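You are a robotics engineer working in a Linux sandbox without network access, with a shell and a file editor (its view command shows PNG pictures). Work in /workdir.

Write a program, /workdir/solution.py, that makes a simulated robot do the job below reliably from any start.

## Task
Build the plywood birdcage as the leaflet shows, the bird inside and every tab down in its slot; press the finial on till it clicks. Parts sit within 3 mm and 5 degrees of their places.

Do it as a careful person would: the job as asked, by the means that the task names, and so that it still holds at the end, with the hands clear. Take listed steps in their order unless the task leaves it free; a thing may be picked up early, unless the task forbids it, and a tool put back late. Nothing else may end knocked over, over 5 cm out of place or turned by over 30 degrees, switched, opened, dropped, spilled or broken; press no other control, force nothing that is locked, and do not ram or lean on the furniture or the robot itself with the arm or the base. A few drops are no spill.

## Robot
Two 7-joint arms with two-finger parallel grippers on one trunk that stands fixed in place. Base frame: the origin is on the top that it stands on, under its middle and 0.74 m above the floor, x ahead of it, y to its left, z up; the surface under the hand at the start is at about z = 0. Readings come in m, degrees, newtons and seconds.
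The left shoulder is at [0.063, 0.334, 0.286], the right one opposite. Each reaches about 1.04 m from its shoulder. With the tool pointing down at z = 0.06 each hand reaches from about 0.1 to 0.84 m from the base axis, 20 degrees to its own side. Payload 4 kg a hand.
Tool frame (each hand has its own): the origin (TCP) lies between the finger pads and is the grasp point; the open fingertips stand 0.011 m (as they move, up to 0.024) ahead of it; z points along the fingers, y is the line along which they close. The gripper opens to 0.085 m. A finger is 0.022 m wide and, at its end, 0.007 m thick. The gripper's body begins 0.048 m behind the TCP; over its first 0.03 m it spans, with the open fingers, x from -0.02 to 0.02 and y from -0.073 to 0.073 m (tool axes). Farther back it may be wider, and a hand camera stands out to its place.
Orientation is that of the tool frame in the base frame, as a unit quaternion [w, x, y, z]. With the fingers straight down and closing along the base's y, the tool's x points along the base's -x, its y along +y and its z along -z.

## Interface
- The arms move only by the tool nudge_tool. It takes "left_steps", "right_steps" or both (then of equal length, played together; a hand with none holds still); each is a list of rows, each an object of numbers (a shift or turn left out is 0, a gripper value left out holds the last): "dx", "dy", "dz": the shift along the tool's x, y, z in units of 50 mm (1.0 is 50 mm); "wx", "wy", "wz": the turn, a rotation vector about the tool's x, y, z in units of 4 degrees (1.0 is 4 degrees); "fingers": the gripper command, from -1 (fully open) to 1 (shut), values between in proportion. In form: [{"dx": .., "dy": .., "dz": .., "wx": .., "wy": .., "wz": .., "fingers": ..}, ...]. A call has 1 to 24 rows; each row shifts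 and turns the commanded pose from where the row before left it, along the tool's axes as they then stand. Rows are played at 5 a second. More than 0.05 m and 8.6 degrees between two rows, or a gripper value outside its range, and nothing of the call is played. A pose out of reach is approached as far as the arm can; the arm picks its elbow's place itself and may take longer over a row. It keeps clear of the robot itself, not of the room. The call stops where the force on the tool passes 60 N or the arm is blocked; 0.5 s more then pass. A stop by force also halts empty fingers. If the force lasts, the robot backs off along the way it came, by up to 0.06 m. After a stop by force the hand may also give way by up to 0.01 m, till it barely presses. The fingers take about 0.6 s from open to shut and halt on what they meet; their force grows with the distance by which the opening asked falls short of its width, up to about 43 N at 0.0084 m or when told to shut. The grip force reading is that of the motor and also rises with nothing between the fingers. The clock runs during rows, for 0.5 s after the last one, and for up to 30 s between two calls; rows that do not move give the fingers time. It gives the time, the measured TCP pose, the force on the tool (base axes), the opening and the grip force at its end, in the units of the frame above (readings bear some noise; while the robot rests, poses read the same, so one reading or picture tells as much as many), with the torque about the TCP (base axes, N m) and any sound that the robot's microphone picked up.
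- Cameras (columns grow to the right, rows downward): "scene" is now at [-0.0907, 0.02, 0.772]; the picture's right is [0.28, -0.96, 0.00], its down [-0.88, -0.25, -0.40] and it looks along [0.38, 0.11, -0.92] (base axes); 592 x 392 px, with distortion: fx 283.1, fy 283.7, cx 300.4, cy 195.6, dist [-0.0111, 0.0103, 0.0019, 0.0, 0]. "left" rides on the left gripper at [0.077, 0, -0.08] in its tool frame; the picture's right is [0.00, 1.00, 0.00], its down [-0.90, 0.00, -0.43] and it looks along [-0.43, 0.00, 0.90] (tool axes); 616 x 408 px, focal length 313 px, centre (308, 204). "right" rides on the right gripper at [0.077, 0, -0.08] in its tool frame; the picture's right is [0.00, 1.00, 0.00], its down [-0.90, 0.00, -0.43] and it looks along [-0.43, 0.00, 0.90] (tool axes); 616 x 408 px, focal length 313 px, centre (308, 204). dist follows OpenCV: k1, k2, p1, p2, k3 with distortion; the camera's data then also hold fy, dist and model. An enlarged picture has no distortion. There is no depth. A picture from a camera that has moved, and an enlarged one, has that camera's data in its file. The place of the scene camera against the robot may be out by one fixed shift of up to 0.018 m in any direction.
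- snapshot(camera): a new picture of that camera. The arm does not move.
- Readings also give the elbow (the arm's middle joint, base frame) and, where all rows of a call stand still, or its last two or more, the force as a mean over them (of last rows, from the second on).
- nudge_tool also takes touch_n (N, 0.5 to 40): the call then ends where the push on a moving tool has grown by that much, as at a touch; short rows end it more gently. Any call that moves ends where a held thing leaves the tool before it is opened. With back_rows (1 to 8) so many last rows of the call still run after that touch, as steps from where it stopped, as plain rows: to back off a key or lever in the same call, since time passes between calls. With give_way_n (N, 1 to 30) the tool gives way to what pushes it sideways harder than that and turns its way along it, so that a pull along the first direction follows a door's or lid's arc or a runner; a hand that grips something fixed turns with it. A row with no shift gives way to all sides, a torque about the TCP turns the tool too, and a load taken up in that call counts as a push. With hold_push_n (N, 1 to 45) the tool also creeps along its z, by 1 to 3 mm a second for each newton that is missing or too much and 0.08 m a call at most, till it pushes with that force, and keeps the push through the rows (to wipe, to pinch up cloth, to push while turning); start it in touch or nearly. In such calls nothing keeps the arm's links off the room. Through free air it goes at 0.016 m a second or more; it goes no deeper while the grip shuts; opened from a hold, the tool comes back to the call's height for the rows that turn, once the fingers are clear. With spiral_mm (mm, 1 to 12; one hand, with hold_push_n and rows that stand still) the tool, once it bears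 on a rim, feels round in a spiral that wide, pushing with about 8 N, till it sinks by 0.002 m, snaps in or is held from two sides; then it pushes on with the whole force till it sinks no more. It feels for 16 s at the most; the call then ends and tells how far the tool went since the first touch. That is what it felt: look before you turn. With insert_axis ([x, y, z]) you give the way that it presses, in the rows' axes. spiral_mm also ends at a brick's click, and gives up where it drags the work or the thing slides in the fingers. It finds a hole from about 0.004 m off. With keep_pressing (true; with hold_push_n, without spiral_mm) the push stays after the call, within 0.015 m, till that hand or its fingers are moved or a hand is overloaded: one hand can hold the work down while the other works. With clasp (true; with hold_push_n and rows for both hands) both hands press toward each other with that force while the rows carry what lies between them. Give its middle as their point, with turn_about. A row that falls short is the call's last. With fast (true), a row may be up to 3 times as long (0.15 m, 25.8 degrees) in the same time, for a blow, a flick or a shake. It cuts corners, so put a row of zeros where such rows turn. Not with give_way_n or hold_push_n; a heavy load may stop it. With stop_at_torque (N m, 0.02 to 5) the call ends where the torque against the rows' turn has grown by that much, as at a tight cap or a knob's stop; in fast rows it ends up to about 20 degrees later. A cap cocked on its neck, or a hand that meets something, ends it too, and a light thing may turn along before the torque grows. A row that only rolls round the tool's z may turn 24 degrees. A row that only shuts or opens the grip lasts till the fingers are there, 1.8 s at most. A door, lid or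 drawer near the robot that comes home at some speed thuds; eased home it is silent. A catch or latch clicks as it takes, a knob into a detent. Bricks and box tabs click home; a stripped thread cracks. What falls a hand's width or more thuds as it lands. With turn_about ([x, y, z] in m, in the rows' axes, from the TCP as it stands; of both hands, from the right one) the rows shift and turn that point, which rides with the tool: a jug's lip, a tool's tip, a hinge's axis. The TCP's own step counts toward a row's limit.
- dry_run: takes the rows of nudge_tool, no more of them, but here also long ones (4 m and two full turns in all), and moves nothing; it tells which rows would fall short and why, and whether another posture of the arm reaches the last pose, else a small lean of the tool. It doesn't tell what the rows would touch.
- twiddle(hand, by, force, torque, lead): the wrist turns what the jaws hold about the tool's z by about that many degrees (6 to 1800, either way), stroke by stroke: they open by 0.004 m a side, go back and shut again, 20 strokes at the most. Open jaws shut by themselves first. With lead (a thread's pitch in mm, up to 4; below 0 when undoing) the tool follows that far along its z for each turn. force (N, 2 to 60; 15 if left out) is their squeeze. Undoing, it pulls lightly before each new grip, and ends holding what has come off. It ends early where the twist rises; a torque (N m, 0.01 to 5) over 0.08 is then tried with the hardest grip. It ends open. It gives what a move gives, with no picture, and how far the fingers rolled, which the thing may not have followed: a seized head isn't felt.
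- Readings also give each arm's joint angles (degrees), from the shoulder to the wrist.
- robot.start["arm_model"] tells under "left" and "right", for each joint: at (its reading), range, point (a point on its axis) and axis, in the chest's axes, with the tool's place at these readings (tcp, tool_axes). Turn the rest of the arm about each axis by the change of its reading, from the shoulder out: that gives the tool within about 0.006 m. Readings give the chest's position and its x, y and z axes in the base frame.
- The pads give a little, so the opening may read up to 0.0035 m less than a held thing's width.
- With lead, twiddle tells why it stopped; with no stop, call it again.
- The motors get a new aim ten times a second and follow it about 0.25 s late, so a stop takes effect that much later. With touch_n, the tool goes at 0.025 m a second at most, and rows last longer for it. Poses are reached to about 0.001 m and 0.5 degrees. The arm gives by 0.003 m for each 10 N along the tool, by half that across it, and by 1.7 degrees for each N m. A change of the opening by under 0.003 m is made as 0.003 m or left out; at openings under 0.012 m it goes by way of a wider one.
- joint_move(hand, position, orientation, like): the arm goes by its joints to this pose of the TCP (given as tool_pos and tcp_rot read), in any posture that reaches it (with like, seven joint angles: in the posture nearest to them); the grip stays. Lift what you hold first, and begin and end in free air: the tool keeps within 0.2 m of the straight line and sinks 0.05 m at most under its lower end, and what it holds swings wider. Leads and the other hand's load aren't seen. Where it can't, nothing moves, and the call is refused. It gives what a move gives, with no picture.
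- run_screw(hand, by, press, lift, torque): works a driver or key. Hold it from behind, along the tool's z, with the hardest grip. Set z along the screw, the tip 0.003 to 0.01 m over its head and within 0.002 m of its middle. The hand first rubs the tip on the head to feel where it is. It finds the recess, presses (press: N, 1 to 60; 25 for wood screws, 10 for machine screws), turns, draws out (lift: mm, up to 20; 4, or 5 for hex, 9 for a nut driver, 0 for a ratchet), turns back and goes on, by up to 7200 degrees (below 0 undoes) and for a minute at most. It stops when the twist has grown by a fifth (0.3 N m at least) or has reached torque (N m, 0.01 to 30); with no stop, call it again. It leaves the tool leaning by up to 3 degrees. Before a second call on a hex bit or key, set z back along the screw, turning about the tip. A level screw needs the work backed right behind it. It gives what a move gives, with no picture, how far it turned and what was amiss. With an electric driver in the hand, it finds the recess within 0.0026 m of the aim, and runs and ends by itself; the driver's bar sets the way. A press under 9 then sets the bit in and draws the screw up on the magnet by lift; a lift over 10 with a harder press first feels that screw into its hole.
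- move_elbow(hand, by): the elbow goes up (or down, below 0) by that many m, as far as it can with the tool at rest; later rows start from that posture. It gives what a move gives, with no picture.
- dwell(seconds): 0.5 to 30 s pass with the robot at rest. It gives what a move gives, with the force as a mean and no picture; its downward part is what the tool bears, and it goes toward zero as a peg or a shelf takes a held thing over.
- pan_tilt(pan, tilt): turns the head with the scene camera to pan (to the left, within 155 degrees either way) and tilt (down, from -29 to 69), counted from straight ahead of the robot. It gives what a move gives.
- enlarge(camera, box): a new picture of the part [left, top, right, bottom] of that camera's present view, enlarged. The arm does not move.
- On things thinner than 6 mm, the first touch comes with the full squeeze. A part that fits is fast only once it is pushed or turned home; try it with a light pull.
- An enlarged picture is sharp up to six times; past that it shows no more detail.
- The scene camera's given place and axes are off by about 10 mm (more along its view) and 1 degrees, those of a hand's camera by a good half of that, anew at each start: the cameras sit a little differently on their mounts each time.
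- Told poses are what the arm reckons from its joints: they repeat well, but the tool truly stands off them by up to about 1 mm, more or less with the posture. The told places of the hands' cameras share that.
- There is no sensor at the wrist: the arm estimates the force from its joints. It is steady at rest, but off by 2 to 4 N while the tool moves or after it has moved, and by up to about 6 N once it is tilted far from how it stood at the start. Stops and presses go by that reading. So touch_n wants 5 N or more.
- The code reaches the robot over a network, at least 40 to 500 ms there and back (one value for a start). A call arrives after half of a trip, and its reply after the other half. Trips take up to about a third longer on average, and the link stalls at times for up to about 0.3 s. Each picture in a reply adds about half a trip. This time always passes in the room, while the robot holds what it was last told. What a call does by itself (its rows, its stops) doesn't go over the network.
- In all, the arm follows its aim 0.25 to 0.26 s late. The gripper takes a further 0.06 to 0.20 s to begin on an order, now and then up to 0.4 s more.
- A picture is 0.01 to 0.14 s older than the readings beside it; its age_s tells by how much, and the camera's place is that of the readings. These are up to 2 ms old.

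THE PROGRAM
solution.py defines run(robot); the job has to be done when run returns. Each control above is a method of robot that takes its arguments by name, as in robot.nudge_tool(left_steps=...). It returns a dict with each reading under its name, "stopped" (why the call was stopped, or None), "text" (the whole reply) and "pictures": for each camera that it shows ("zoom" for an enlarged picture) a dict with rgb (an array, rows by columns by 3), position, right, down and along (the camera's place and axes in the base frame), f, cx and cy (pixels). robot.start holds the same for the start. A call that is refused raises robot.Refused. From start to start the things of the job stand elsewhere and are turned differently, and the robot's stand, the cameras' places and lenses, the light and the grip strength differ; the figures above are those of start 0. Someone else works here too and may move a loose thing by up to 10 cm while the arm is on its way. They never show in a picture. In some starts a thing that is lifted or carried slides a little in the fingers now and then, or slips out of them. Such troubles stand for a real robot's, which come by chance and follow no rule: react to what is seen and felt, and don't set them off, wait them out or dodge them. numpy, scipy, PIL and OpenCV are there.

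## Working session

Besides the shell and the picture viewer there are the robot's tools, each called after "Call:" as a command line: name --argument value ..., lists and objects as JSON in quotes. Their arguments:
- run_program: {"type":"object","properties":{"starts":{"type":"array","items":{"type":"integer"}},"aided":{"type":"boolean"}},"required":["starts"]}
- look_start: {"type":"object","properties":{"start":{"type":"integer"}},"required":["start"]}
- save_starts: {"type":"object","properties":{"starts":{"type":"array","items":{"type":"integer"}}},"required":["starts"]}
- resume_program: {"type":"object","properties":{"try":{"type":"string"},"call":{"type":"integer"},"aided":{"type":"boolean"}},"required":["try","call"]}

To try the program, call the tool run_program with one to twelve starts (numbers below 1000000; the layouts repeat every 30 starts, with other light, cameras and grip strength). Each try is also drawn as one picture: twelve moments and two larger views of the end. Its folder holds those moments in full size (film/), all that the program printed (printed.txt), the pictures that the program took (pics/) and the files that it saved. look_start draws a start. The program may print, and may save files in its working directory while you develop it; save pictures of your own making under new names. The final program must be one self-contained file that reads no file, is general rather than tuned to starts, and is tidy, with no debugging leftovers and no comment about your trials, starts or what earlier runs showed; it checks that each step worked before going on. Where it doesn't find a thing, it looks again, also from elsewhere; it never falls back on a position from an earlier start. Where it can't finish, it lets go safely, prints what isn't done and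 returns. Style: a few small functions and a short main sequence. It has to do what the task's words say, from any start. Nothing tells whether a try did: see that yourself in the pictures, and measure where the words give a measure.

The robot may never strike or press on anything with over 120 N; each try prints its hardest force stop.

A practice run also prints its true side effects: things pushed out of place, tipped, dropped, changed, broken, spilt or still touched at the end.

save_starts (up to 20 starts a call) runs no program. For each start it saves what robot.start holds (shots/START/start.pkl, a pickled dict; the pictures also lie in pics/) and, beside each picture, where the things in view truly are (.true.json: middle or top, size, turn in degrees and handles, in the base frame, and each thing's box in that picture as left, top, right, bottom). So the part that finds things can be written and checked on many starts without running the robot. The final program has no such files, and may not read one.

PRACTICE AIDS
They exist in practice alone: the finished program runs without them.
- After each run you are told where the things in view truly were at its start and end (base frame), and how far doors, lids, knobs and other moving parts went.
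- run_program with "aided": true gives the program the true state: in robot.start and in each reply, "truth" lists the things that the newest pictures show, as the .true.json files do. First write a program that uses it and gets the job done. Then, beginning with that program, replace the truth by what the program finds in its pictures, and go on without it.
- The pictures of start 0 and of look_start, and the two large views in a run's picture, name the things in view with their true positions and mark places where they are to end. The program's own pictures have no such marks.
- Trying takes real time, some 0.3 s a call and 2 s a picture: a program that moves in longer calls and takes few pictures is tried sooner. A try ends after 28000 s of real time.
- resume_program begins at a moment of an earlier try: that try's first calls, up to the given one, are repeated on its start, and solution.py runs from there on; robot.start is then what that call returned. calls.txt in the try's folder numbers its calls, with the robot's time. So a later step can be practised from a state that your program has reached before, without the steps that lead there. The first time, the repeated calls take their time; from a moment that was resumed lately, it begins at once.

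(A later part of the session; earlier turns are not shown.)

```bash
cd /workdir; sed -n 1,470p dev/s3.py
```

```text
# ---------------------------------------------------------------- finding things

REGION = np.array([(x, y, 0) for x in (0, 0.68) for y in (-0.46, 0.52)])     # where the hands can work


def grid(pitch, z):
    """Places all over the region, at this height."""
    return np.array(list(product(*map(np.arange, REGION[0, :2] + 0.01, REGION[-1, :2], [pitch] * 2), [z])))


def patches(pic, mask, z):
    """The patches of a mask as rectangles at the level z: pose (long side along y) and area."""
    for contour in cv2.findContours(mask.astype(np.uint8), cv2.RETR_EXTERNAL, cv2.CHAIN_APPROX_NONE)[0]:
        middle, (w, h), angle = cv2.minAreaRect(pic.on_plane(contour[:, 0], z)[:, :2].astype(np.float32))
        yield shift(*middle) @ turn(z=angle + 90 * (w > h)), w * h


def likeness(pic, things, thing):
    """How well the picture shows wood and teal where the thing, with its load, has them: -1 to 1."""
    colour, _, number, firsts = render(pic, things)
    own = np.array([False] + [t.rides_on(thing) for t in things])[np.searchsorted(firsts, number, "right")]
    agreement = np.clip(pic.tint(0, 2) / 0.1, -1, 1) * np.sign(colour[..., 0] - colour[..., 2])
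    return agreement[own].sum() / max(1, own.sum())


def best_of(thing, guesses, judge, least=0.0):
    """Puts the thing at each guess, lets `judge` improve and rate it, and keeps the best. Returns its
    rating; if none reaches `least`, the thing stays where it was and the rating is 0."""
    best = 0.0, thing.pose
    for guess in guesses:
        thing.pose = guess
        rating = judge()
        if rating > max(best[0], least):
            best = rating, thing.pose
    rating, thing.pose = best
    return rating


def lookouts(cell):
    """Ways to take a picture of the table: the scene camera, then the hands' cameras from above."""
    yield cell.overview
    for x, y, yaw in ((0.42, 0.12, 180), (0.42, -0.14, 180), (0.28, 0.12, 0), (0.28, -0.14, 0)):
        hand = cell.hands[y < 0]
        cell.use(hand)
        hand.travel(shift(x, y, 0.32) @ turn(z=yaw) @ DOWN)
        yield hand.look


def find(cell, thing, spot):
    if not any(spot(cell, look, thing) for look in lookouts(cell)):
        raise Trouble(f"the {thing.name} was not found")


def spot_base(cell, look, base):
    """Whether the plinth, the stand or the board shows anywhere in a view of the table."""
    def judge():
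        scan(pic, cell.things, base, spread(35, 35, rz=45 if base.name == "plinth" else 12), 5 * MM)
        return scan(pic, cell.things, base, spread(5, 5, rz=4), 2 * MM) * likeness(pic, cell.things, base)
    pic = look(REGION)
    wood = cv2.morphologyEx((np.abs(pic.tint(0, 2)) > 0.14).astype(np.uint8), cv2.MORPH_OPEN, np.ones((5, 5)))
    area, before = np.prod((base.shape.high - base.shape.low)[:2]), level(base.pose)
    places = [T for T, size in patches(pic, wood, 0.015) if 0.7 * area < size]
    if base.name == "plinth":
        guesses = [T @ turn(z=90 * round(heading((inv(T) @ before)[:, 0]) / 90)) for T in places]
    else:
        guesses = [T @ turn(z=a) for T in places for a in (0, 180)]
    return best_of(base, [before] + guesses, judge, 0.3) > 0


def locate(cell, pic, base, span, wanted=None):
    """Finds a base that stands within `span` of where it was believed. Returns the share of its edges found."""
    def judge():
        scan(pic, cell.things, base, spread(6, 6, rz=3), 1.2 * MM, wanted=wanted)
        return fit(pic, cell.things, base, spread(3, 3, 0.3, 0.03, 0.03, 2), 2.5 * MM, wanted=wanted)
    guesses = [level(base.pose)]
    if span > 10 * MM:
        base.pose = guesses[0]
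        scan(pic, cell.things, base, spread(span / MM, span / MM, rz=20), 5 * MM, wanted=wanted)
        guesses, base.pose = guesses + [base.pose], guesses[0]
    return best_of(base, guesses, judge, 0.45)


def viewpoint(hand, place, wrist, offset):
    """A pose with the fingers down, so far from a place in its own frame, and the wrist rolled by about so much."""
    poses = [shift(*place) @ turn(z=yaw) @ DOWN @ shift(*offset) for yaw in range(0, 360, 10)]
    angles, margin = hand.arm.solve(poses)
    return poses[(np.abs(angles[:, 6] - wrist * DEG) + 10 * (margin < 3 * DEG)).argmin()]


def calibrate(cell, hand, plinth):
    """Works out where the hand's camera really sits, from views of the plinth from all round."""
    def misfit(x):
        true = shift(*x[6:8]) @ level(plinth.pose) @ turn(z=x[8] / DEG)
        errors = [amount(inv(true @ shift(z=0.018)) @ told @ motion(x[:6]) @ seen @ shift(z=0.018)) for told, seen in views]
        return np.r_[(errors / spread(1, 1, 1, 0.4, 0.4, 0.4)).ravel(), x[:6] / spread(40, 40, 40, 8, 8, 8)]
    views = []
    cell.use(hand)
    hand.travel(viewpoint(hand, plinth.pose[:3, 3], -135, (0.025, 0, -TRAVEL_HEIGHT)))
    locate(cell, hand.look(), plinth, 0.11)
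    for wrist, aside in product((-135, -45, 45, 135), (-0.06, 0.06)):
        hand.travel(viewpoint(hand, plinth.pose[:3, 3], wrist, (0.025, aside, -0.17)), 0.17)
        pic = hand.look(plinth.extent(20 * MM))
        scan(pic, cell.things, plinth, spread(25, 25, 15, rz=3), 3 * MM)
        if min(fit(pic, cell.things, plinth, spread(20, 20, 20, 2, 2, 2), reach) for reach in (5 * MM, 2 * MM)) > 0.5:
            views.append((pic.pose, inv(pic.pose) @ plinth.pose))
        plinth.pose = level(plinth.pose)
    if len(views) < 6:
        raise Trouble(f"the {hand.side} camera lost sight of the plinth")
    result = least_squares(misfit, np.zeros(9), x_scale=MM)
    if np.abs(result.fun).max() > 2:
        raise Trouble(f"the {hand.side} camera's views of the plinth disagree")
    hand.mount = hand.mount @ motion(result.x[:6])
    plinth.pose = shift(*result.x[6:8]) @ plinth.pose @ turn(z=result.x[8] / DEG)


def align_overview(cell, plinth):
    """Shifts the scene camera so that it shows the plinth where the hands found it."""
    true = plinth.pose
    if not spot_base(cell, cell.overview, plinth) or norm((true - plinth.pose)[:3, 3]) > 0.05:
        raise Trouble("the scene camera and the hands disagree about the plinth")
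    change = shift(*(true - plinth.pose)[:3, 3])
    for name in BASES:
        cell.named(name).pose = change @ cell.named(name).pose
    cell.correction, plinth.pose = change @ cell.correction, true


def map_clutter(cell, pic):
    """Maps whatever else stands on the table: for each place, how far it lies inside such a thing (below 0: outside)."""
    def largest(mask):
        labels = cv2.connectedComponents(mask.astype(np.uint8), connectivity=4)[1]
        return labels == np.bincount(labels[mask > 0]).argmax()
    shade = np.log(cv2.GaussianBlur(pic.rgb.mean(2), (0, 0), 1) + 10)
    table = largest(cv2.erode((np.hypot(*np.gradient(shade)) < 0.018).astype(np.uint8), np.ones((3, 3))))
    known = cv2.dilate(((render(pic, cell.things)[1] > 0) | (pic.yellow > 0.5)).astype(np.uint8), np.ones((9, 9)))
    free = largest(cv2.dilate(table | known, np.ones((7, 7)))).astype(np.uint8)
    axes = np.arange(0, 1.3, 3 * MM), np.arange(-0.9, 0.9, 3 * MM)
    places = np.dstack(np.meshgrid(*axes, [0], indexing="ij"))
    free = sample(free, pic.pixels(apply(inv(pic.pose), places)), cv2.INTER_NEAREST)
    depth = (distance_transform_edt(1 - free) - distance_transform_edt(free)) * 3 * MM
    cell.clutter = RegularGridInterpolator(axes, depth, bounds_error=False, fill_value=-1)


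def ground(cell, places):
    """The height of the table, or of the flat top that lies over it, at each place."""
    tops = [thing for thing in map(cell.named, FLAT) if thing.base is not None or thing.name in BASES]
    return np.max([(np.abs(apply(inv(top.pose), places)) < top.shape.high)[..., :2].all(-1) * apply(top.pose, top.shape.high)[2]
                   for top in tops], 0).clip(0)


def resting(tilt, height):
    """The finial over the origin, with its axis tilted and the middle of its weight that many millimetres up."""
    return shift(z=height * MM) @ turn(y=tilt) @ shift(z=-0.011)


LYING = resting(102, 8.8)
FINIAL_RESTS = [LYING, resting(90, 9), resting(0, 11), resting(180, 17)]


def under(cell, finial):
    """The frame on the ground in which the finial rests."""
    place = apply(finial.pose, np.array([0, 0, 0.011]))
    return shift(*place[:2], ground(cell, place)) @ turn(z=heading(finial.pose[:, 1]) - 90)


def yellow_places(cell, pic):
    """Where something small and yellow rests, other than the bird. The leaflet's drawings of the finial count as clutter."""
    bird, found = pic.pixels(apply(inv(pic.pose) @ cell.named("bird").pose, np.array([(0, 0, 0.047)]))), []
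    for z in (0, 0.016, 0.114):
        found += [np.r_[T[:2, 3], z] for T, size in patches(pic, pic.yellow > 0.5, z + 0.01)
                  if 120e-6 < size < 1200e-6 and norm(pic.on_plane(bird, z + 0.01)[0, :2] - T[:2, 3]) > 0.012]
    return [place for place in found if abs(ground(cell, place) - place[2]) < 4 * MM
            and cell.clutter(place[:2]) < 0.011 and (place.clip(REGION[0], REGION[-1]) == place)[:2].all()]


def locate_finial(cell, pic, finial, span):
    """Finds the loose finial within `span` of where it was believed. Returns how well its outline covers the yellow."""
    def judge():
        scan(pic, things, finial, spread(6, 6, rz=23 * (abs(finial.pose[2, 2]) < 0.5)), 0.8 * MM, under(cell, finial))
        fit(pic, things, finial, spread(3, 3, 0.1, 0, 0.3, 10), 1.5 * MM, under(cell, finial))
        _, _, number, firsts = render(pic, things)
        drawn = number >= firsts[-1]
        seen = np.isin(labels, labels[drawn & (labels > 0)])
        return (drawn & seen).sum() / max(1, (drawn | seen).sum())
    things, here = [cell.working.tool, *map(cell.named, FLAT), finial], under(cell, finial)
    labels = cv2.connectedComponents((pic.yellow > 0.5).astype(np.uint8))[1]
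    guesses = [here @ rest for rest in FINIAL_RESTS if abs(rest[2, 2] - finial.pose[2, 2]) < 0.5]
    if span > 10 * MM:
        rests = [turn(z=yaw) @ LYING for yaw in range(0, 360, 45)] + FINIAL_RESTS[2:]
        guesses = [shift(*place[:2], ground(cell, place)) @ rest
                   for place in yellow_places(cell, pic) if norm(place[:2] - here[:2, 3]) < span for rest in rests]
    return best_of(finial, guesses, judge, 0.55)


def spot_finial(cell, look, finial):
    """Whether the finial rests anywhere in a view of the table."""
    guesses = [shift(*place) @ LYING for place in yellow_places(cell, look(REGION))]
    return best_of(finial, guesses, lambda: locate_finial(cell, look(finial.extent(0.03)), finial, 0.025)) > 0


def lying(part, tilts=((0, 0),), step=15):
    """Poses in which the part rests over the origin: at these tilts from lying flat, and turned every way."""
    if part.name == "finial":
        return [turn(z=yaw) @ LYING for yaw in range(0, 360, step)]
    flat = (np.eye(4) if part.name == "roof frame" else inv(UPRIGHT)) @ shift(*-(part.shape.low + part.shape.high) / 2)
    poses = [turn(z=yaw) @ turn(*tilt) @ turn(y=face) @ flat
             for yaw, tilt, face in product(range(0, 360, step), tilts, (0, 180) if part.name == "bird" else (0,))]
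    return [shift(z=-apply(T, part.shape.point)[:, 2].min()) @ T for T in poses]


def locate_fallen(cell, pic, part, span, angles=()):
    """Finds a fallen part within `span` of where it was believed: as it was, or tilted by one of these
    angles and turned any way. Returns the share of its edges found."""
    def judge():
        if scan(pic, things, part, spread(span / MM, span / MM, rz=7), max(span / 10, 1.2 * MM), shift(*part.middle)) < 0.3:
            return 0.0
        for reach in (span / 6, 2 * MM):
            share = fit(pic, things, part, spread(1, 1, 0.7, 0.7, 0.7, 1) * span / (3 * MM), reach, shift(*part.middle))
        return share * (-5 * MM < apply(part.pose, part.shape.point)[:, 2].min() < place[2, 3] + 0.02)
    things, place = [cell.working.tool, part], shift(*part.middle[:2], max(ground(cell, part.middle), 0.014) - 0.005)
    tilts = {tilt for a in angles for tilt in ((a, 0), (-a, 0), (0, a), (0, -a))}
    return best_of(part, [place @ rest for rest in lying(part, tilts)] or [part.pose], judge, 0.55 if angles else 0.4)


def bed_down(cell, pic, part):
    """One view tells depth poorly: lets a fallen part sink and tip to rest, if the ground is that near, and fits it again."""
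    points, frame = apply(part.pose, part.shape.point), shift(*part.middle)
    gaps, (x, y, _) = points[:, 2] - ground(cell, points), (points - part.middle).T
    gaps, limits = np.where(gaps < -6 * MM, points[:, 2], gaps), spread(z=6, rx=7, ry=7)[2:5]
    rest = linprog([1, 0, 0], np.c_[-np.ones(len(x)), -y, x], gaps, bounds=np.c_[-limits, limits])
    if rest.success and (np.abs(rest.x) < 0.99 * limits).all():
        part.pose = frame @ motion([0, 0, *rest.x, 0]) @ inv(frame) @ part.pose
        fit(pic, [cell.working.tool, part], part, spread(3, 3, 0.05, 0.1, 0.1, 2), 4 * MM, shift(*part.middle))


def changes(cell, job):
    """Where the scene camera shows something new in the part's colour, the likeliest place first."""
    pic, shape, places = cell.overview(REGION), job.part.shape, grid(0.01, 0.015)
    new = np.abs(cv2.GaussianBlur(pic.rgb - job.before.rgb, (0, 0), 1)).max(2) > 0.15 * pic.grey.mean()
    new &= cv2.dilate(render(pic, job.berths[:1])[1], np.ones((7, 7))) == 0
    red, _, blue = shape.colour[0]
    new = cv2.erode(new.astype(np.float32), np.ones((2, 2))) * np.exp(-((pic.tint(0, 2) - (red - blue) / (red + blue)) / 0.3) ** 2)
    new = cv2.GaussianBlur(new, (0, 0), 0.25 * pic.f * norm(shape.high - shape.low))
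    weight = sample(new, pic.pixels(apply(inv(pic.pose), places))[None])[0] * (cell.clutter(places[:, :2]) < 0.011)
    weight *= (weight > 0.015) / (0.1 + norm(places - job.part.middle, axis=1))
    while weight.any():
        place = places[weight.argmax()]
        weight *= norm(places - place, axis=1) > 0.05
        yield place


def look_down(cell, part, aside=0.0):
    """A hand's picture from above of where the part is believed to be, taken so much farther from the plinth."""
    hand, away = cell.hands[int(part.middle[1] < 0)], unit(part.middle - cell.named("plinth").middle + (MM, 0, 0))
    cell.use(hand)
    hand.travel(viewpoint(hand, np.r_[part.middle[:2] + aside * unit(away[:2]), 0], 0, (0.02, 0, -TRAVEL_HEIGHT)))
    return hand.look(part.extent(0.035) if part.name == "finial" else part.middle + 0.085 * np.c_[box(2, 2), np.zeros(4)])


def search_finial(cell, finial):
    if finial.middle[0] < 0 or not locate_finial(cell, look_down(cell, finial), finial, 0.04):
        find(cell, finial, spot_finial)
        if not locate_finial(cell, look_down(cell, finial), finial, 0.04):
            raise Trouble("the finial is not where it was")


def search(cell, job):
    """Finds a loose part, lying or else leaning, and makes sure of it in a second view.
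    Notes if it has dropped into its seat or back into its home."""
    part, home, seat = job.part, job.berths[0], job.places[0]
    places = [*islice(changes(cell, job), 3), part.middle, seat.middle, (seat.middle + home.middle) / 2, home.middle]
    for angles, place in product(((0, 18), (38, 55, 70, 85)), places):
        part.pose = shift(*place - part.middle) @ part.pose
        if (locate_fallen(cell, look_down(cell, part), part, 0.03, angles)
                and locate_fallen(cell, look_down(cell, part, 0.07), part, 6 * MM)):
            for berth in filter(part.coincides, job.berths):
                part.put(berth.base, berth.pose)
            return
    part.put(home.base, home.pose)
    raise Trouble(f"the {part.name} was not found")


def sight(cell, hand, thing, span, wanted=None):
    """Looks for a thing that is not held, with whatever it stands on. Returns the picture."""
    pic, root = hand.look(None if span > 10 * MM else thing.extent(30 * MM)), thing.root
    if not (locate(cell, pic, root, span, wanted) if root.name in BASES else
            (locate_finial if root.name == "finial" else locate_fallen)(cell, pic, root, span)):
        raise Trouble(f"the {root.name} is not where it was")
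    return pic


# ---------------------------------------------------------------- choosing a grip

@dataclass(eq=False)
class Handling:
    """How a kind of part is held and put in. Lengths are in millimetres, in the part's frame."""
    grips: list                 # tool poses, the best first
    width: float                # between the fingers
    turns: tuple = (0,)         # degrees about the upright by which the seated part may be turned
    pegs: list = ()             # the points that enter the seat first; with none, the part is just set down
    play: tuple = (0.4, 0.4)    # how far they may be off, along x and y
    depth: float = 0            # how far the part then sinks
    clear: float = 0            # the height at which it is clear of its seat
    beside: tuple = None        # a place beside the seat where it comes to rest
    aside: tuple = (0, 0, 0)    # where the tool goes, in its own frame, to see the seat past the part
    proud: float = 2.2          # how far it may stand proud of its seat when it is let go
    stands: bool = False        # whether it stands on a flat top between open fingers
    spins: tuple = (0,)         # degrees about its axis by which the part may be taken to be turned
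    gape: float = 14            # how much wider than the part the fingers open
    low: bool = False           # whether the part is pinched off the ground
    offsets: tuple = ((0, 0), (0, 0), (0, 0), (1.2, 0), (-1.2, 0), (0, 1), (0, -1), (2.2, 0), (-2.2, 0))    # of each try


def pinches(places, leans):
    """Grips across the faces of an upright part, with the middle of the pads' hold at these places."""
    return [shift(x * MM, 0, z * MM) @ turn(y=lean) @ turn(z=flip) @ DOWN @ shift(z=-0.012)
            for lean in leans for x, z in places for flip in (0, 180)]


def off_ground(name, frames, width, gape, leans):
    """The handling of a lying part. The frames lie on the ground under the places where it is pinched,
    with x toward its top; the fingers lean that way, and their corners come down to the ground."""
    grips = [frame @ shift(-0.011 * np.cos(lean * DEG) * np.clip(lean / 45, -1, 1), 0, 0.011 * abs(np.sin(lean * DEG)) + 0.002)
             @ turn(y=lean) @ turn(z=flip) @ DOWN @ shift(z=-fingertip(width * MM))
             for lean in leans for frame in frames for flip in (0, 180)]
    return replace(HANDLING[name], grips=grips, width=width, turns=(0,), beside=None, aside=(0, 0, 0),
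                   proud=4, gape=gape, low=True, offsets=[(0, y) for y in (0, 0, 1.2, -1.2, 2.4, -2.4)])


def faces(places, thickness):
    """Frames on the ground under these places of a part that lies on its front or its back."""
    return [place @ turn(z=a) @ turn(x=-90) @ turn(z=-90) @ shift(z=-thickness * MM / 2) for place in places for a in (0, 180)]


def bands(angles):
    """Such frames under an arch, so many degrees up from its feet."""
    return faces([turn(z=a) @ shift(0.0415 * np.cos(t * DEG), 0, 0.038 * np.sin(t * DEG)) @ turn(y=-t)
                  for t in angles for a in (0, 180)], 4)


WALL = Handling(pinches([(0, 75)], (0, 12, -12)) + pinches([(0, 75), (20, 77), (-20, 77)], (24, -24, 36, -36)),
                4, (0, 180), [(-21, 0, -13), (21, 0, -13)], (0.6, 0.45), 13, 13, (6, 6, 13), stands=True)
ARCH = Handling(pinches([(0, 40)], (0, 12, -12)),
                4, (0, 180), [(-41.5, 0, -5), (41.5, 0, -5)], (0.6, 0.35), 5, 5, (0, 8, 5), stands=True)
HANDLING = {
    "bird": Handling(pinches([(0, 46)], (0, 12, -12)), 6, (0,), [(0, 0, -9)], (0.4, 0.4), 9, 9, (6, 6, 9)),
    "door": WALL,
    "side": WALL,
    "roof frame": Handling([turn(z=a) @ shift(0, 0.04, 0.0185) @ turn(z=flip) @ DOWN
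                            for a in (0, 90, 180, 270) for flip in (0, 180)], 28, (0, 180),
                           np.c_[np.vstack(fourfold(np.array([(20, 42)]))), np.zeros(4)], (0.4, 0.4), 7, 7, (6, 6, 7), (0, 110, 0)),
    "slotted arch": ARCH,
    "spiked arch": replace(ARCH, grips=pinches([(18, 34), (-18, 34)], (0,)), clear=20, beside=(0, 42, 5)),
    "finial": Handling([shift(z=fingertip(0.018) + 0.001) @ DOWN], 18, range(0, 360, 30), [(0, 0, 0)], (0.4, 0.4), 9, 9,
                       proud=5, spins=range(0, 360, 30)),
}
WALL_HOLDS = [(faces([shift(z=z * MM) for z in (75, 55, 30)], 4), 78, 7), (faces([shift(z=-0.013)], 4), 44, 12)]
ARCH_HOLDS = [(bands([40]), 18.3, 8), (bands([15, 65]), 19, 10)]
HOLDS = {       # on lying parts: frames, width and gape. The first hold serves to raise the part.
    "bird": [(faces([shift(z=0.016)], 12), 12, 12), (faces([shift(-0.001, 0, 0.054)], 6), 48, 12),
             (faces([shift(0.016, 0, 0.0475) @ turn(y=90)], 6), 25, 12), (faces([shift(0.004, 0, 0.0255) @ turn(y=90)], 6), 69, 12)],
    "door": WALL_HOLDS,
    "side": WALL_HOLDS,
    "roof frame": [([turn(z=a) @ shift(y=0.04) for a in (0, 90, 180, 270)], 28, 12)],
    "slotted arch": ARCH_HOLDS,
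    "spiked arch": ARCH_HOLDS,
    "finial": [([inv(LYING) @ shift(0.002)], 18, 14), ([inv(LYING) @ shift(x * MM) for x in (-4, -10, 6)], 18, 10),
               ([inv(LYING) @ shift(0.003) @ turn(z=a) for a in range(0, 180, 12)], 28, 10)],
}
RAISING = {name: off_ground(name, *holds[0], (0,) if name == "roof frame" else (45, 55, 35)) for name, holds in HOLDS.items()}
RAISING["bird"].turns, RAISING["finial"].turns, RAISING["finial"].spins = range(0, 180, 45), range(0, 360, 30), (0,)
RAISING["finial"].pegs = RAISING["roof frame"].pegs = ()
LAYING = {name: [replace(off_ground(name, *hold, (0, 20, -20) if k else (0, 20, -20, 45, -45)), pegs=())
                 for k, hold in enumerate(holds)] for name, holds in HOLDS.items()}


@dataclass(eq=False)
class Job:
    """A part, the places where it may go, and the way chosen to put it there."""
    part: Thing
    places: list                # stand-ins for the part
    guide: list                 # the things by which the seat is sighted, if not by its base
    how: Handling
    berths: list = ()           # all the places that hold such a part up, its home first
    before: Picture = None      # the table as the job began
    tried: list = field(default_factory=list)

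    def __post_init__(self):
        self.seats = [place.at(place.base, place.local @ turn(z=a)) for place in self.places for a in self.how.turns]
        self.opening = (self.how.width + self.how.gape) * MM
        self.hand = self.grip = self.seat = self.origin = None

    @property
    def base(self):
        return self.seat.base

    @property
    def held(self):
        return self.hand is not None and self.part.base is self.hand.tool

    def goal(self, height=0.0):
        """The part's pose so many millimetres over its seat."""
        return shift(z=height * MM) @ self.seat.pose

    def over(self, height):
        """The tool's pose that holds the part there."""
        return self.goal(height) @ inv(self.part.local)

    def beside(self, height):
        """The part's pose at that height, a little outside its seat."""
        x, y, _ = np.array(self.how.beside) * MM
        return self.goal(height) @ shift(x, -y if inv(self.seat.local)[1, 3] > 0 else y)

    def aside(self, grip):
        """The tool's way aside; across the fingers it leads to the side where the part sticks out."""
        x, y, z = np.array(self.how.aside) * MM
        return shift(x, y * np.sign(inv(grip)[1, 3]), z)


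WIDE_BERTH = {"door": 4, "side": 4, "roof frame": 10}   # millimetres: walls lean in their slots, the roof lies loose


def hand_balls(gap):
    """Balls (x, y, z, radius) in the tool's frame that fill the fingers, the body, the camera and the wrist."""
    g, tip = gap / 2 / MM, fingertip(gap) / MM
    finger = [(x, g + 3.5, tip - z, 3.5) for x in (-7.5, 0, 7.5) for z in (3.5, 10)]
    finger += [(x, g + 8, tip - 10, 5) for x in (-4, 4)]
    finger += [(0, g + 7, tip - 18, 10), (0, g + 11, tip - 34, 13), (0, g + 20, tip - 55, 17), (0, 50, -63, 22)]
    half = finger + [(0, 20, -63, 22), (77, 28, -88, 23), (77, 28, -133, 23)]
    wrist = [(77, 0, -88, 23)] + [(0, 0, z, 48) for z in range(-115, -330, -40)]
    return np.array(half + [(x, -y, z, r) for x, y, z, r in half] + wrist) * MM


def from_kit(cell, part, points):
    """How far each point is from the robot's columns and from the kit, this part left out. Flat things count
    as solid down to the table, so that the way up is always free."""
    columns = [np.zeros(2)] + [hand.arm.point[1, :2] for hand in cell.hands]
    distances = [norm(points[..., :2] - column, axis=-1) - 0.075 for column in columns]
    for thing in cell.things[len(cell.hands):]:
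        if thing is not part:
            local, shape = apply(inv(thing.pose), points), thing.shape
            distance = (norm(local - local.clip(shape.low - (0, 0, 1), shape.high), axis=-1) if thing.name in FLAT else
                        shape.tree.query(local, distance_upper_bound=0.1)[0])
            distances.append(distance - WIDE_BERTH.get(thing.name, 0) * MM)
    return np.min(distances, 0)


def from_clutter(cell, points):
    """How far each point is from the clutter. That lies within its outline as the scene camera saw it,
    and is taken to be no steeper in front than a leaning leaflet."""
    eye, z = cell.lens.pose[:3, 3], points[..., 2:].clip(0, 0.5)
    away, nearer = points[..., :2] - eye[:2], 1 - z / eye[2]
    foot = points[..., :2] - unit(away) * np.maximum(z - 0.016, 0) / 2.4
    return -np.minimum(0.9 * cell.clutter(foot), nearer[..., 0] * cell.clutter(eye[:2] + away / nearer))


def room(cell, part, poses, balls, clutter):
    """For each tool pose, the least distance of the balls from other things, in radii. The clutter
    is known only roughly, so it never counts for less than 0.8."""
    centres = np.array([apply(T, balls[:, :3]) for T in poses])
    ratio = (np.minimum(centres[..., 2], from_kit(cell, part, centres)) / balls[:, 3]).min(1)
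    if clutter:
        rough = (from_clutter(cell, centres) / balls[:, 3]).min(1)
        ratio = np.minimum(ratio, np.maximum(rough, 0.8 + 0.2 / (5 - 4 * np.minimum(rough, 1))))
    return ratio


def merit(cell, job, hand, poses, aside=np.eye(4)):
    """How well a hand reaches each tool pose and the way there: 1 at best, below 0 where it can't."""
```

```bash
cd /workdir; sed -n 470,914p dev/s3.py
```

```text
    """How well a hand reaches each tool pose and the way there: 1 at best, below 0 where it can't."""
    poses, rating, balls = np.array(poses), np.ones(len(poses)), hand_balls(job.opening)
    for back in (0, 1, 0.15, 0.4):
        free = np.flatnonzero(rating > 0)
        if len(free):
            ratio = room(cell, job.part, poses[free] @ motion(back * amount(BACK)), balls, job.how.low)
            rating[free] = np.minimum(rating[free], (ratio - 0.79) / 0.36)
    free = np.flatnonzero(rating > 0)
    if len(free):
        way = [pose for T in poses[free] for pose in (T, raised(T @ BACK), T @ aside, raised(T @ aside))]
        angles, margin = hand.arm.solve(way)
        wraps = np.ptp(angles.reshape(-1, 4, 7), axis=1).max(1) > 2.5
        rating[free] = np.minimum(rating[free], margin.reshape(-1, 4).min(1) / (18 * DEG) - 20 * wraps)
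    return rating


def ratings(cell, job, poses):
    """For each hand, grip, pose and seat: how well the part can be taken from that pose to that seat."""
    table = np.zeros((len(cell.hands), len(job.how.grips), len(poses), len(job.seats)))
    for (h, hand), (k, grip) in product(enumerate(cell.hands), enumerate(job.how.grips)):
        taking = merit(cell, job, hand, np.array(poses) @ grip)
        if taking.max() > 0 and job.seats:
            placing = merit(cell, job, hand, [seat.pose @ grip for seat in job.seats], job.aside(grip))
            table[h, k] = np.minimum(taking[:, None], placing)
    return table


def plan(cell, job, least):
    """Chooses the hand, the grip and the seat; what was tried in vain counts for less. Returns whether any choice will do."""
    def appeal(choice):
        h, k, p, s = choice
        way = amount(inv(poses[p]) @ job.seats[s].pose)
        return (table[h, k, p, s] + 0.08 * (cell.hands[h] is cell.working) - 0.08 * np.sqrt(k)
                - 0.8 * norm(way[:3]) - 0.025 * norm(way[3:]))
    poses = [job.part.pose @ turn(z=a) for a in job.how.spins]
    table = ratings(cell, job, poses)
    for how, h, k, place in job.tried:
        if how is job.how and norm(place - job.part.middle) < 6 * MM:
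            table[h] *= 0.85
            table[h, k] *= 0.85
    if (table > least).any():
        h, k, p, s = max(zip(*np.nonzero(table > least)), key=appeal)
        job.hand, job.grip, job.part.pose, job.seat = cell.hands[h], job.how.grips[k], poses[p], job.seats[s]
        job.tried.append((job.how, h, k, job.part.middle))
    return (table > least).any()


def spare_places(cell, job, rests):
    """Poses on the bare table, near the part and in one of these rests, from which the job can be done with ease."""
    part, spots = job.part, grid(0.04, 0.01)
    need = norm(part.shape.high - part.shape.low) / 2 + 0.012
    spots = spots[(np.minimum(from_kit(cell, part, spots), from_clutter(cell, spots)) > need) & (spots[:, 0] > 0.15)]
    cramped = np.maximum(0.16 - norm(spots - cell.named("plinth").middle, axis=1), 0)
    spots, found = spots[(norm(spots - part.middle, axis=1) + 6 * cramped).argsort()], []
    for k in range(0, len(spots), 10):
        poses = [shift(x, y) @ rest @ turn(z=a) for x, y, _ in spots[k:k + 10] for rest in rests for a in job.how.spins]
        best = ratings(cell, job, poses).max((0, 1, 3), initial=0).reshape(-1, len(job.how.spins)).max(1)
        found += [T for T, rating in zip(poses[::len(job.how.spins)], best) if rating > 0.6]
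        if len(found) >= 8:
            break
    return [part.at(None, T) for T in found]


def moves(cell, job):
    """The job, then moves toward it for a lying part, each with the least rating that it must have. The finial
    is stood up on the table, any other part in a berth; with no room for that, it is first laid elsewhere."""
    yield job, 0.15
    part, how = job.part, RAISING[job.part.name]
    if part.base is None:
        vacant = [berth for berth in job.berths if all(norm(thing.middle - berth.middle) > 0.02 for thing in cell.things
                                                       if thing is not part and thing.base is not None)]
        places = vacant if len(how.pegs) else job.berths[:2] or spare_places(cell, job, [shift(z=0.004)])
        raising = replace(job, places=places, guide=(), how=how)
        yield raising, 0.35
        places = spare_places(cell, raising, lying(part, step=30))
        yield from ((replace(job, places=places, how=how), 0.15) for how in LAYING[part.name])


def next_move(cell, job):
    """The first move that has room to spare, or else the first that only just fits."""
    for spare in (1, 0):
        for move, least in moves(cell, job):
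            if plan(cell, move, spare * least):
                return move
    raise Trouble(f"no hand can take the {job.part.name}")


# ---------------------------------------------------------------- handling the parts

def grasp(job):
    """Goes the last way to the part, grips it and lifts it a little."""
    hand, part, grip = job.hand, job.part, job.grip
    hand.move(part.pose @ grip, step=8 * MM, touch_n=8)
    if hand.off(part.pose @ grip) > 3.5 * MM:
        raise Trouble(f"the fingers did not get down to the {part.name}")
    if job.how.low:
        hand.move(shift(z=-0.007) @ hand.pose, step=2 * MM, touch_n=6)
    hand.fingers(0)
    if not min(job.how.width - 3.5, 0.5 * job.how.width) < hand.gap / MM < 1.1 * job.how.width + 1.5:
        raise Trouble(f"the {part.name} was missed")
    part.put(hand.tool, hand.pose @ motion(amount(inv(hand.pose) @ part.pose @ grip) * [1, 0, 1, 0, 1, 0]) @ inv(grip))
    hand.go(shift(z=0.03) @ hand.pose, step=8 * MM)


def locate_in_berth(cell, pic, part):
    """Finds how the part sits on its base. Returns whether it is there."""
    def judge():
        scan(pic, cell.things, part, spread(6, 6, rz=5) if part.name == "roof frame" else spread(rx=4, ry=2), 0.8 * MM)
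        return fit(pic, cell.things, part, spread(0.5, 0.5, 0.3, 0.5, 0.5, 0.5), 1.5 * MM)
    return (best_of(part, [part.pose], judge, 0.5)
            or best_of(part, [part.pose @ turn(x=a) for a in range(-32, 33, 8)], judge, 0.4)) > 0


def pick(cell, job):
    """Looks at the part, and at its base from high up and from close by, and takes it."""
    hand, part, grip = job.hand, job.part, job.grip
    others = [thing for thing in cell.things if thing.rides_on(part.root) and thing is not part]
    cell.use(hand)
    hand.fingers(job.opening)
    if part.base:
        hand.travel(raised(part.pose @ grip @ BACK))
        sight(cell, hand, part, 0.12, others)
        if merit(cell, job, hand, [part.pose @ grip])[0] < -0.05:
            raise Trouble(f"the {part.name} has been moved")
    hand.travel(raised(part.pose @ grip @ BACK))
    hand.go(part.pose @ grip @ BACK, **({} if part.base else {"touch_n": 10}))
    pic, job.origin = sight(cell, hand, part, 6 * MM, others), part.at(part.base, part.local)
    if part.base and not locate_in_berth(cell, pic, part):
        part.put(None, part.pose)
        raise Trouble(f"the {part.name} is not in its place")
    if part.base is None and part.name != "finial":
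        bed_down(cell, pic, part)
    hand.go(part.pose @ grip @ shift(z=-0.04), within=1.2 * MM)
    grasp(job)


def carry(cell, job, goal):
    """Takes the held part to over a tool pose, no higher than it has to."""
    hand, load = job.hand, apply(job.part.local, job.part.shape.point[::15])
    balls = np.vstack([hand_balls(hand.gap), np.c_[load, np.zeros(len(load))]]) + (0, 0, 0, 0.025)
    cell.use(hand)
    direct = hand.way(hand.pose, goal)
    for height in np.linspace(0.04, TRAVEL_HEIGHT, 12):
        way = hand.arm.eased([raised(T, height) for T in direct])
        if room(cell, job.part, way, balls, True).min() > 1:
            break
    hand.go(*way, within=4 * MM)


def let_go(job, seat):
    job.hand.fingers(job.opening)
    job.part.put(seat.base, seat.pose)
    job.hand.go(job.hand.pose @ BACK, step=0.02)


def set_down(cell, job, seat):
    """Carries the held part to a place, lowers it till it or the fingers touch, and lets go."""
    hand, goal = job.hand, seat.pose @ inv(job.part.local)
    carry(cell, job, shift(z=0.025) @ goal)
    hand.move(shift(z=0.025) @ goal, step=0.02, touch_n=10)
    for force in (7, 12):
        if (hand.pose - goal)[2, 3] > 2 * MM:
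            hand.move(shift(z=-0.004) @ goal, step=2.5 * MM, touch_n=force)
    let_go(job, seat)


def lower(job, height, force):
    """Lets the held part straight down till it touches, at most to 6 mm under `height`. Returns
    its height over its seat, in millimetres."""
    def now():
        return (job.part.pose - job.goal())[2, 3] / MM
    job.hand.move(shift(z=(height - 6 - now()) * MM) @ job.hand.pose, step=2.5 * MM, touch_n=force)
    return now()


def feel_slide(job):
    """Sets the held part down beside its seat, to feel how far it has slid in the fingers."""
    part, height = job.part, job.how.beside[2]
    job.hand.go(job.beside(job.how.clear + 33) @ inv(part.local), step=0.02, touch_n=10)
    slide = lower(job, height, 7) - height - 0.5
    if slide < -5:
        raise Trouble(f"the {part.name} met nothing beside its seat")
    part.pose = shift(z=-slide * MM) @ part.pose


def regrip(cell, job):
    """Lets the part that rests beside its seat right itself between the open fingers, turns them
    to see it on the slant, and takes it afresh."""
    hand, part, rest = job.hand, job.part, job.beside(job.how.beside[2])
    hand.fingers(job.opening)
    part.put(job.base, rest)
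    views = [hand.pose @ turn(z=a) for a in (-25, 25)]
    hand.go(views[merit(cell, job, hand, views).argmax()], touch_n=10)
    pic, foot = hand.look(part.extent(15 * MM)), rest @ shift(z=part.shape.low[2])
    scan(pic, cell.things, part, spread(12, rx=4), 0.6 * MM, foot)
    if fit(pic, cell.things, part, spread(1, 0.5, 0.1, 1, 0.1, 1), 1.5 * MM, foot) < 0.4:
        part.put(None, rest)
        raise Trouble(f"the {part.name} has fallen over")
    part.pose = rest @ shift((inv(rest) @ part.pose)[0, 3])
    grasp(job)


def sight_seat(cell, job):
    """Measures the seat in a picture that shows the part as well. Returns the picture."""
    guide = job.guide or [job.base]
    pic = job.hand.look(np.vstack([thing.extent(10 * MM) for thing in (job.part, *guide)]))
    if not locate(cell, pic, job.base.root, 5 * MM, guide):
        raise Trouble(f"the {job.base.root.name} is not where it was")
    return pic


def measure_plate(cell, job, afresh):
    """Measures the seat, and how the part hangs in the fingers. One that is held off its middle turns as it slides."""
    hand, part = job.hand, job.part
    feel_slide(job)
    lopsided = abs(job.grip[0, 3]) > 1 * MM
    if job.how.stands and (afresh or lopsided and norm((part.local @ job.grip)[:3, 3]) > 2.2 * MM):
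        regrip(cell, job)
        feel_slide(job)
    hand.go(shift(z=0.012) @ hand.pose, job.over(job.how.clear + 12) @ job.aside(job.grip), step=0.02)
    pic, frame = sight_seat(cell, job), shift(*(hand.pose - part.pose)[:3, 3]) @ part.pose
    if job.how.stands:      # seen on edge, it shows only how it sits across the fingers
        fit(pic, cell.things, part, spread(y=0.2, rx=0.2, rz=0.2), 0.8 * MM, frame)
    else:
        scan(pic, cell.things, part, spread(3, ry=3), 0.4 * MM, frame)
        fit(pic, cell.things, part, spread(0.5, 0.2, 0.05, 0.2, 0.5, 0.2), 0.8 * MM, frame)


def measure_raised(cell, job, afresh):
    """Measures the seat, and how a part that was pinched off the ground hangs in the fingers."""
    job.hand.go(job.over(job.how.clear + 25), step=0.02, touch_n=10)
    pic, frame = sight_seat(cell, job), job.hand.pose @ shift(z=fingertip(job.hand.gap))
    scan(pic, cell.things, job.part, spread(8, 0, 8, ry=10), 1.2 * MM, frame)
    for reach in (3 * MM, 1 * MM):
        fit(pic, cell.things, job.part, spread(2, 0.5, 2, 2, 2, 2), reach, frame)


def measure_finial(cell, job, afresh):
    """Measures the spike, and how far the finial has slid down in the fingers."""
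    job.hand.go(job.over(36), step=0.02, touch_n=10)
    pic = sight_seat(cell, job)
    fit(pic, cell.things, job.base, spread(0.2, 0.1), 1 * MM)
    scan(pic, cell.things, job.part, spread(z=11), 0.5 * MM)


def settle(job, height, offset):
    """Brings the held part's pegs over their seat. The arm moves in steps of about a millimetre, so
    this tries neighbouring steps till one is near enough."""
    hand, pegs, play = job.hand, np.array(job.how.pegs) * MM, np.array(job.how.play) * MM
    goal, push = job.goal(height) @ shift(*np.array(offset) * MM), hand.push
    for k in range(14):
        error = inv(goal) @ job.part.pose
        miss, twist = apply(error, pegs) - pegs, amount(error)[3:]
        if (np.abs(miss[:, :2]) < play * (1 + 0.12 * k)).all() and abs(miss[:, 2].mean()) < 1.2 * MM and norm(twist) < 0.8 * DEG:
            return
        back = np.r_[-miss.mean(0), -twist * (np.abs(twist) > 0.3 * DEG)]
        if norm(back[:3]) < 1.2 * MM:
            back[:3] = 0.7 * back[:3] + np.r_[0.6 * play * (np.cos(2.4 * k), np.sin(2.4 * k)), 0]
        about = goal @ shift(*pegs.mean(0) + miss.mean(0))
        if hand.move(about @ motion(back) @ inv(about) @ hand.pose, step=5 * MM, touch_n=6) or hand.push > push + 6:
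            return


def insert(cell, job):
    """Carries the held part to its seat, lines it up and lets it down; where it misses, it tries close by."""
    hand, how, before = job.hand, job.how, job.goal()
    measure = measure_raised if how.low else measure_plate if how.beside else measure_finial
    carry(cell, job, job.over(how.clear + 40) @ job.aside(job.grip))
    if not how.low:
        sight(cell, hand, job.base, 0.12)
    if norm((job.goal() - before)[:3, 3]) > 0.01:
        carry(cell, job, job.over(how.clear + 40) @ job.aside(job.grip))
    for k, offset in enumerate(job.how.offsets):
        measure(cell, job, afresh=k in (2, 5))
        hand.go(job.over(how.clear + 8), step=0.02)
        for height in sorted({how.clear, how.depth}, reverse=True):
            settle(job, height + 4, offset)
        if any(lower(job, 0, force) < how.proud for force in (7, 12)):
            return let_go(job, job.seat)
        hand.go(shift(z=(how.clear + 5) * MM) @ hand.pose, step=5 * MM)
    set_down(cell, job, job.origin)
    raise Trouble(f"the {job.part.name} does not go in")


def press(cell, job):
    """Presses the finial down with the shut fingertips till it clicks."""
    hand, above = job.hand, job.goal(42) @ job.grip
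    for force in (15, 22, 30):
        if not cell.clicked:
            hand.go(above, step=0.02, touch_n=10)
            hand.fingers(0)
            hand.move(shift(z=-(19 + 0.35 * force) * MM) @ above, step=2.5 * MM, touch_n=force)
            hand.go(above, step=0.02)
    hand.fingers(job.opening)


def sits_right(cell, job):
    """Looks from aside whether the part sits in its seat as it should."""
    hand, part, start = job.hand, job.part, job.goal(70) @ job.grip
    views = [start @ shift(y=y) for y in (-0.07, 0.07)]
    hand.go(start, views[hand.arm.solve(views)[1].argmax()])
    pic, part.pose = hand.look(np.vstack([job.base.extent(8 * MM), part.extent(12 * MM)])), job.goal()
    locate(cell, pic, part.root, 4 * MM, [t for t in cell.things if t.rides_on(job.base) and t is not part])
    scan(pic, cell.things, part, spread(z=job.how.depth), 0.5 * MM)
    share = fit(pic, cell.things, part, spread(0.3, 0.2, 1, 0.7, 0.7, 3 if part.name == "bird" else 0.3), 1.5 * MM)
    error = amount(inv(job.goal()) @ part.pose)
    seated = share > 0.35 and abs(error[2]) < 2 * MM and norm(error[3:]) < 3.5 * DEG
    if seated:
        part.pose = job.goal()
    return seated


def finish(cell, job):
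    """Presses the part home if it is the finial, and checks it. Returns whether the job is done."""
    if job.hand.off(job.goal() @ job.grip @ BACK) > 0.02:
        cell.use(job.hand)
        job.hand.travel(raised(job.goal() @ job.grip @ job.aside(job.grip)))
        sight(cell, job.hand, job.base, 0.12)
    if job.part.name != "finial":
        return sits_right(cell, job)
    press(cell, job)
    if not cell.clicked and sits_right(cell, job):
        raise Trouble("the finial did not click")
    return cell.clicked


def put_in(cell, job, last_move=True):
    """Takes a job on from wherever it stands, through as many moves as it needs; the last one may be left out."""
    part = job.part
    job.before = job.before or cell.overview(REGION)
    for _ in range(5):
        if part.base is None:
            search_finial(cell, part) if part.name == "finial" else search(cell, job)
        if not (cell.move and cell.move.held):
            if part.base and any(map(part.coincides, job.seats)) and finish(cell, job):
                return
            cell.move, cell.clicked = next_move(cell, job), False
            if cell.move is job and not last_move:
                return
            pick(cell, cell.move)
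        if len(cell.move.how.pegs):
            insert(cell, cell.move)
        else:
            set_down(cell, cell.move, cell.move.seat)
    raise Trouble(f"the {part.name} is not in yet")


def regroup(cell):
    """After a step has failed: sees to the grip, gets the hands out of the way and finds the bases afresh."""
    hand, move = cell.working, cell.move
    if move and move.held:
        move.hand.fingers(0)
        if move.hand.gap < 0.8 * MM:
            below = [seat for seat in (move.seat, move.origin) if norm((seat.pose - move.part.pose)[:2, 3]) < 0.01]
            move.part.put(*((below[0].base, below[0].pose) if below else (None, move.part.pose)))
    if move and not move.held and hand is move.hand:
        hand.fingers(max(hand.gap, move.opening))
        hand.move(hand.pose @ BACK, step=0.02)
    pic = cell.overview(REGION)
    for base in map(cell.named, BASES):
        before = base.pose
        locate(cell, pic, base, 0.12)
        if norm((base.pose - before)[:3, 3]) < 6 * MM:      # the hands' cameras have measured it better
            base.pose = before


def persist(cell, step, *arguments, attempts=15):
    """Does a step, in several attempts if need be."""
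    for _ in range(attempts):
        try:
            if cell.upset:
                regroup(cell)
            cell.upset = False
            return step(cell, *arguments)
        except Trouble as trouble:
            cell.upset = True
            print(f"Setback: {trouble}.")
    raise Trouble("too many setbacks")


def withdraw(cell):
    """Sets down whatever is held, and parks the hands."""
    if cell.move and cell.move.held:
        set_down(cell, cell.move, cell.move.origin)
    for hand in cell.hands:
        hand.park()


# ---------------------------------------------------------------- the job

def unpack(cell):
    """Sets up the models of the kit as it comes. Returns the leaflet's steps."""
    def step(part, base, seat, guide=()):
        return Job(part, [part.at(base, seat)], guide, HANDLING[part.name])
    board, stand, plinth = (cell.add(name, None, shift(x=-1) @ turn(z=-90)) for name in BASES)
    walls = [cell.add("side" if k else "door", stand, shift(0, -0.09 + 0.06 * k, 0.018)) for k in range(4)]
    bird, roof, slotted, spiked = (cell.add(name, board, shift(*np.array(place) * MM)) for name, place in (
        ("bird", (-25, 7.5, 14)), ("roof frame", (0, -82.5, 22)),
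        ("slotted arch", (0, 62.5, 14)), ("spiked arch", (0, 122.5, 14))))
    jobs = [step(bird, plinth, shift(z=0.018)),
            *(step(wall, plinth, turn(z=a) @ shift(0, -0.042, 0.018)) for wall, a in zip(walls, (0, 90, 270, 180))),
            step(roof, plinth, shift(z=0.108), walls),
            step(slotted, roof, shift(z=0.006)),
            step(spiked, roof, shift(z=0.006) @ turn(z=90))]
    for job in jobs:
        alike = [job] + [other for other in jobs if other is not job and other.how.pegs is job.how.pegs]
        job.berths = [job.part.at(place.base, place.local @ turn(z=a))
                      for other in alike for place in (other.part, *other.places) for a in (0, 180)]
    return jobs + [step(cell.add("finial", None, shift(x=-1)), spiked, shift(z=0.048), [roof, slotted, spiked])]


def survey(cell):
    """Finds the kit, and gets the three cameras to agree with the arms."""
    plinth = cell.named("plinth")
    for hand in cell.hands:
        persist(cell, lambda _: hand.swing(PARKED))
    for name in BASES:
        persist(cell, find, cell.named(name), spot_base)
    for hand in cell.hands:
        persist(cell, calibrate, hand, plinth)
    persist(cell, align_overview, plinth)
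    map_clutter(cell, cell.overview(REGION))
    spot_finial(cell, cell.overview, cell.named("finial"))


def ready_finial(cell, job):
    """Stands the finial up while there is no cage to knock against. If that fails, it is left for its own step."""
    top = job.part.at(cell.named("plinth"), shift(z=0.162))
    with suppress(Trouble):
        persist(cell, put_in, replace(job, places=[top], tried=[]), False, attempts=4)


def run(robot):
    cell = Cell(robot)
    jobs = unpack(cell)
    try:
        survey(cell)
        ready_finial(cell, jobs[-1])
        while jobs:
            persist(cell, put_in, jobs[0])
            print(f"The {jobs.pop(0).part.name} is in.")
    except Trouble as trouble:
        print(f"Stopped: {trouble}. Not done: {', '.join(job.part.name for job in jobs)}.")
    with suppress(Trouble):
        persist(cell, withdraw, attempts=3)
```

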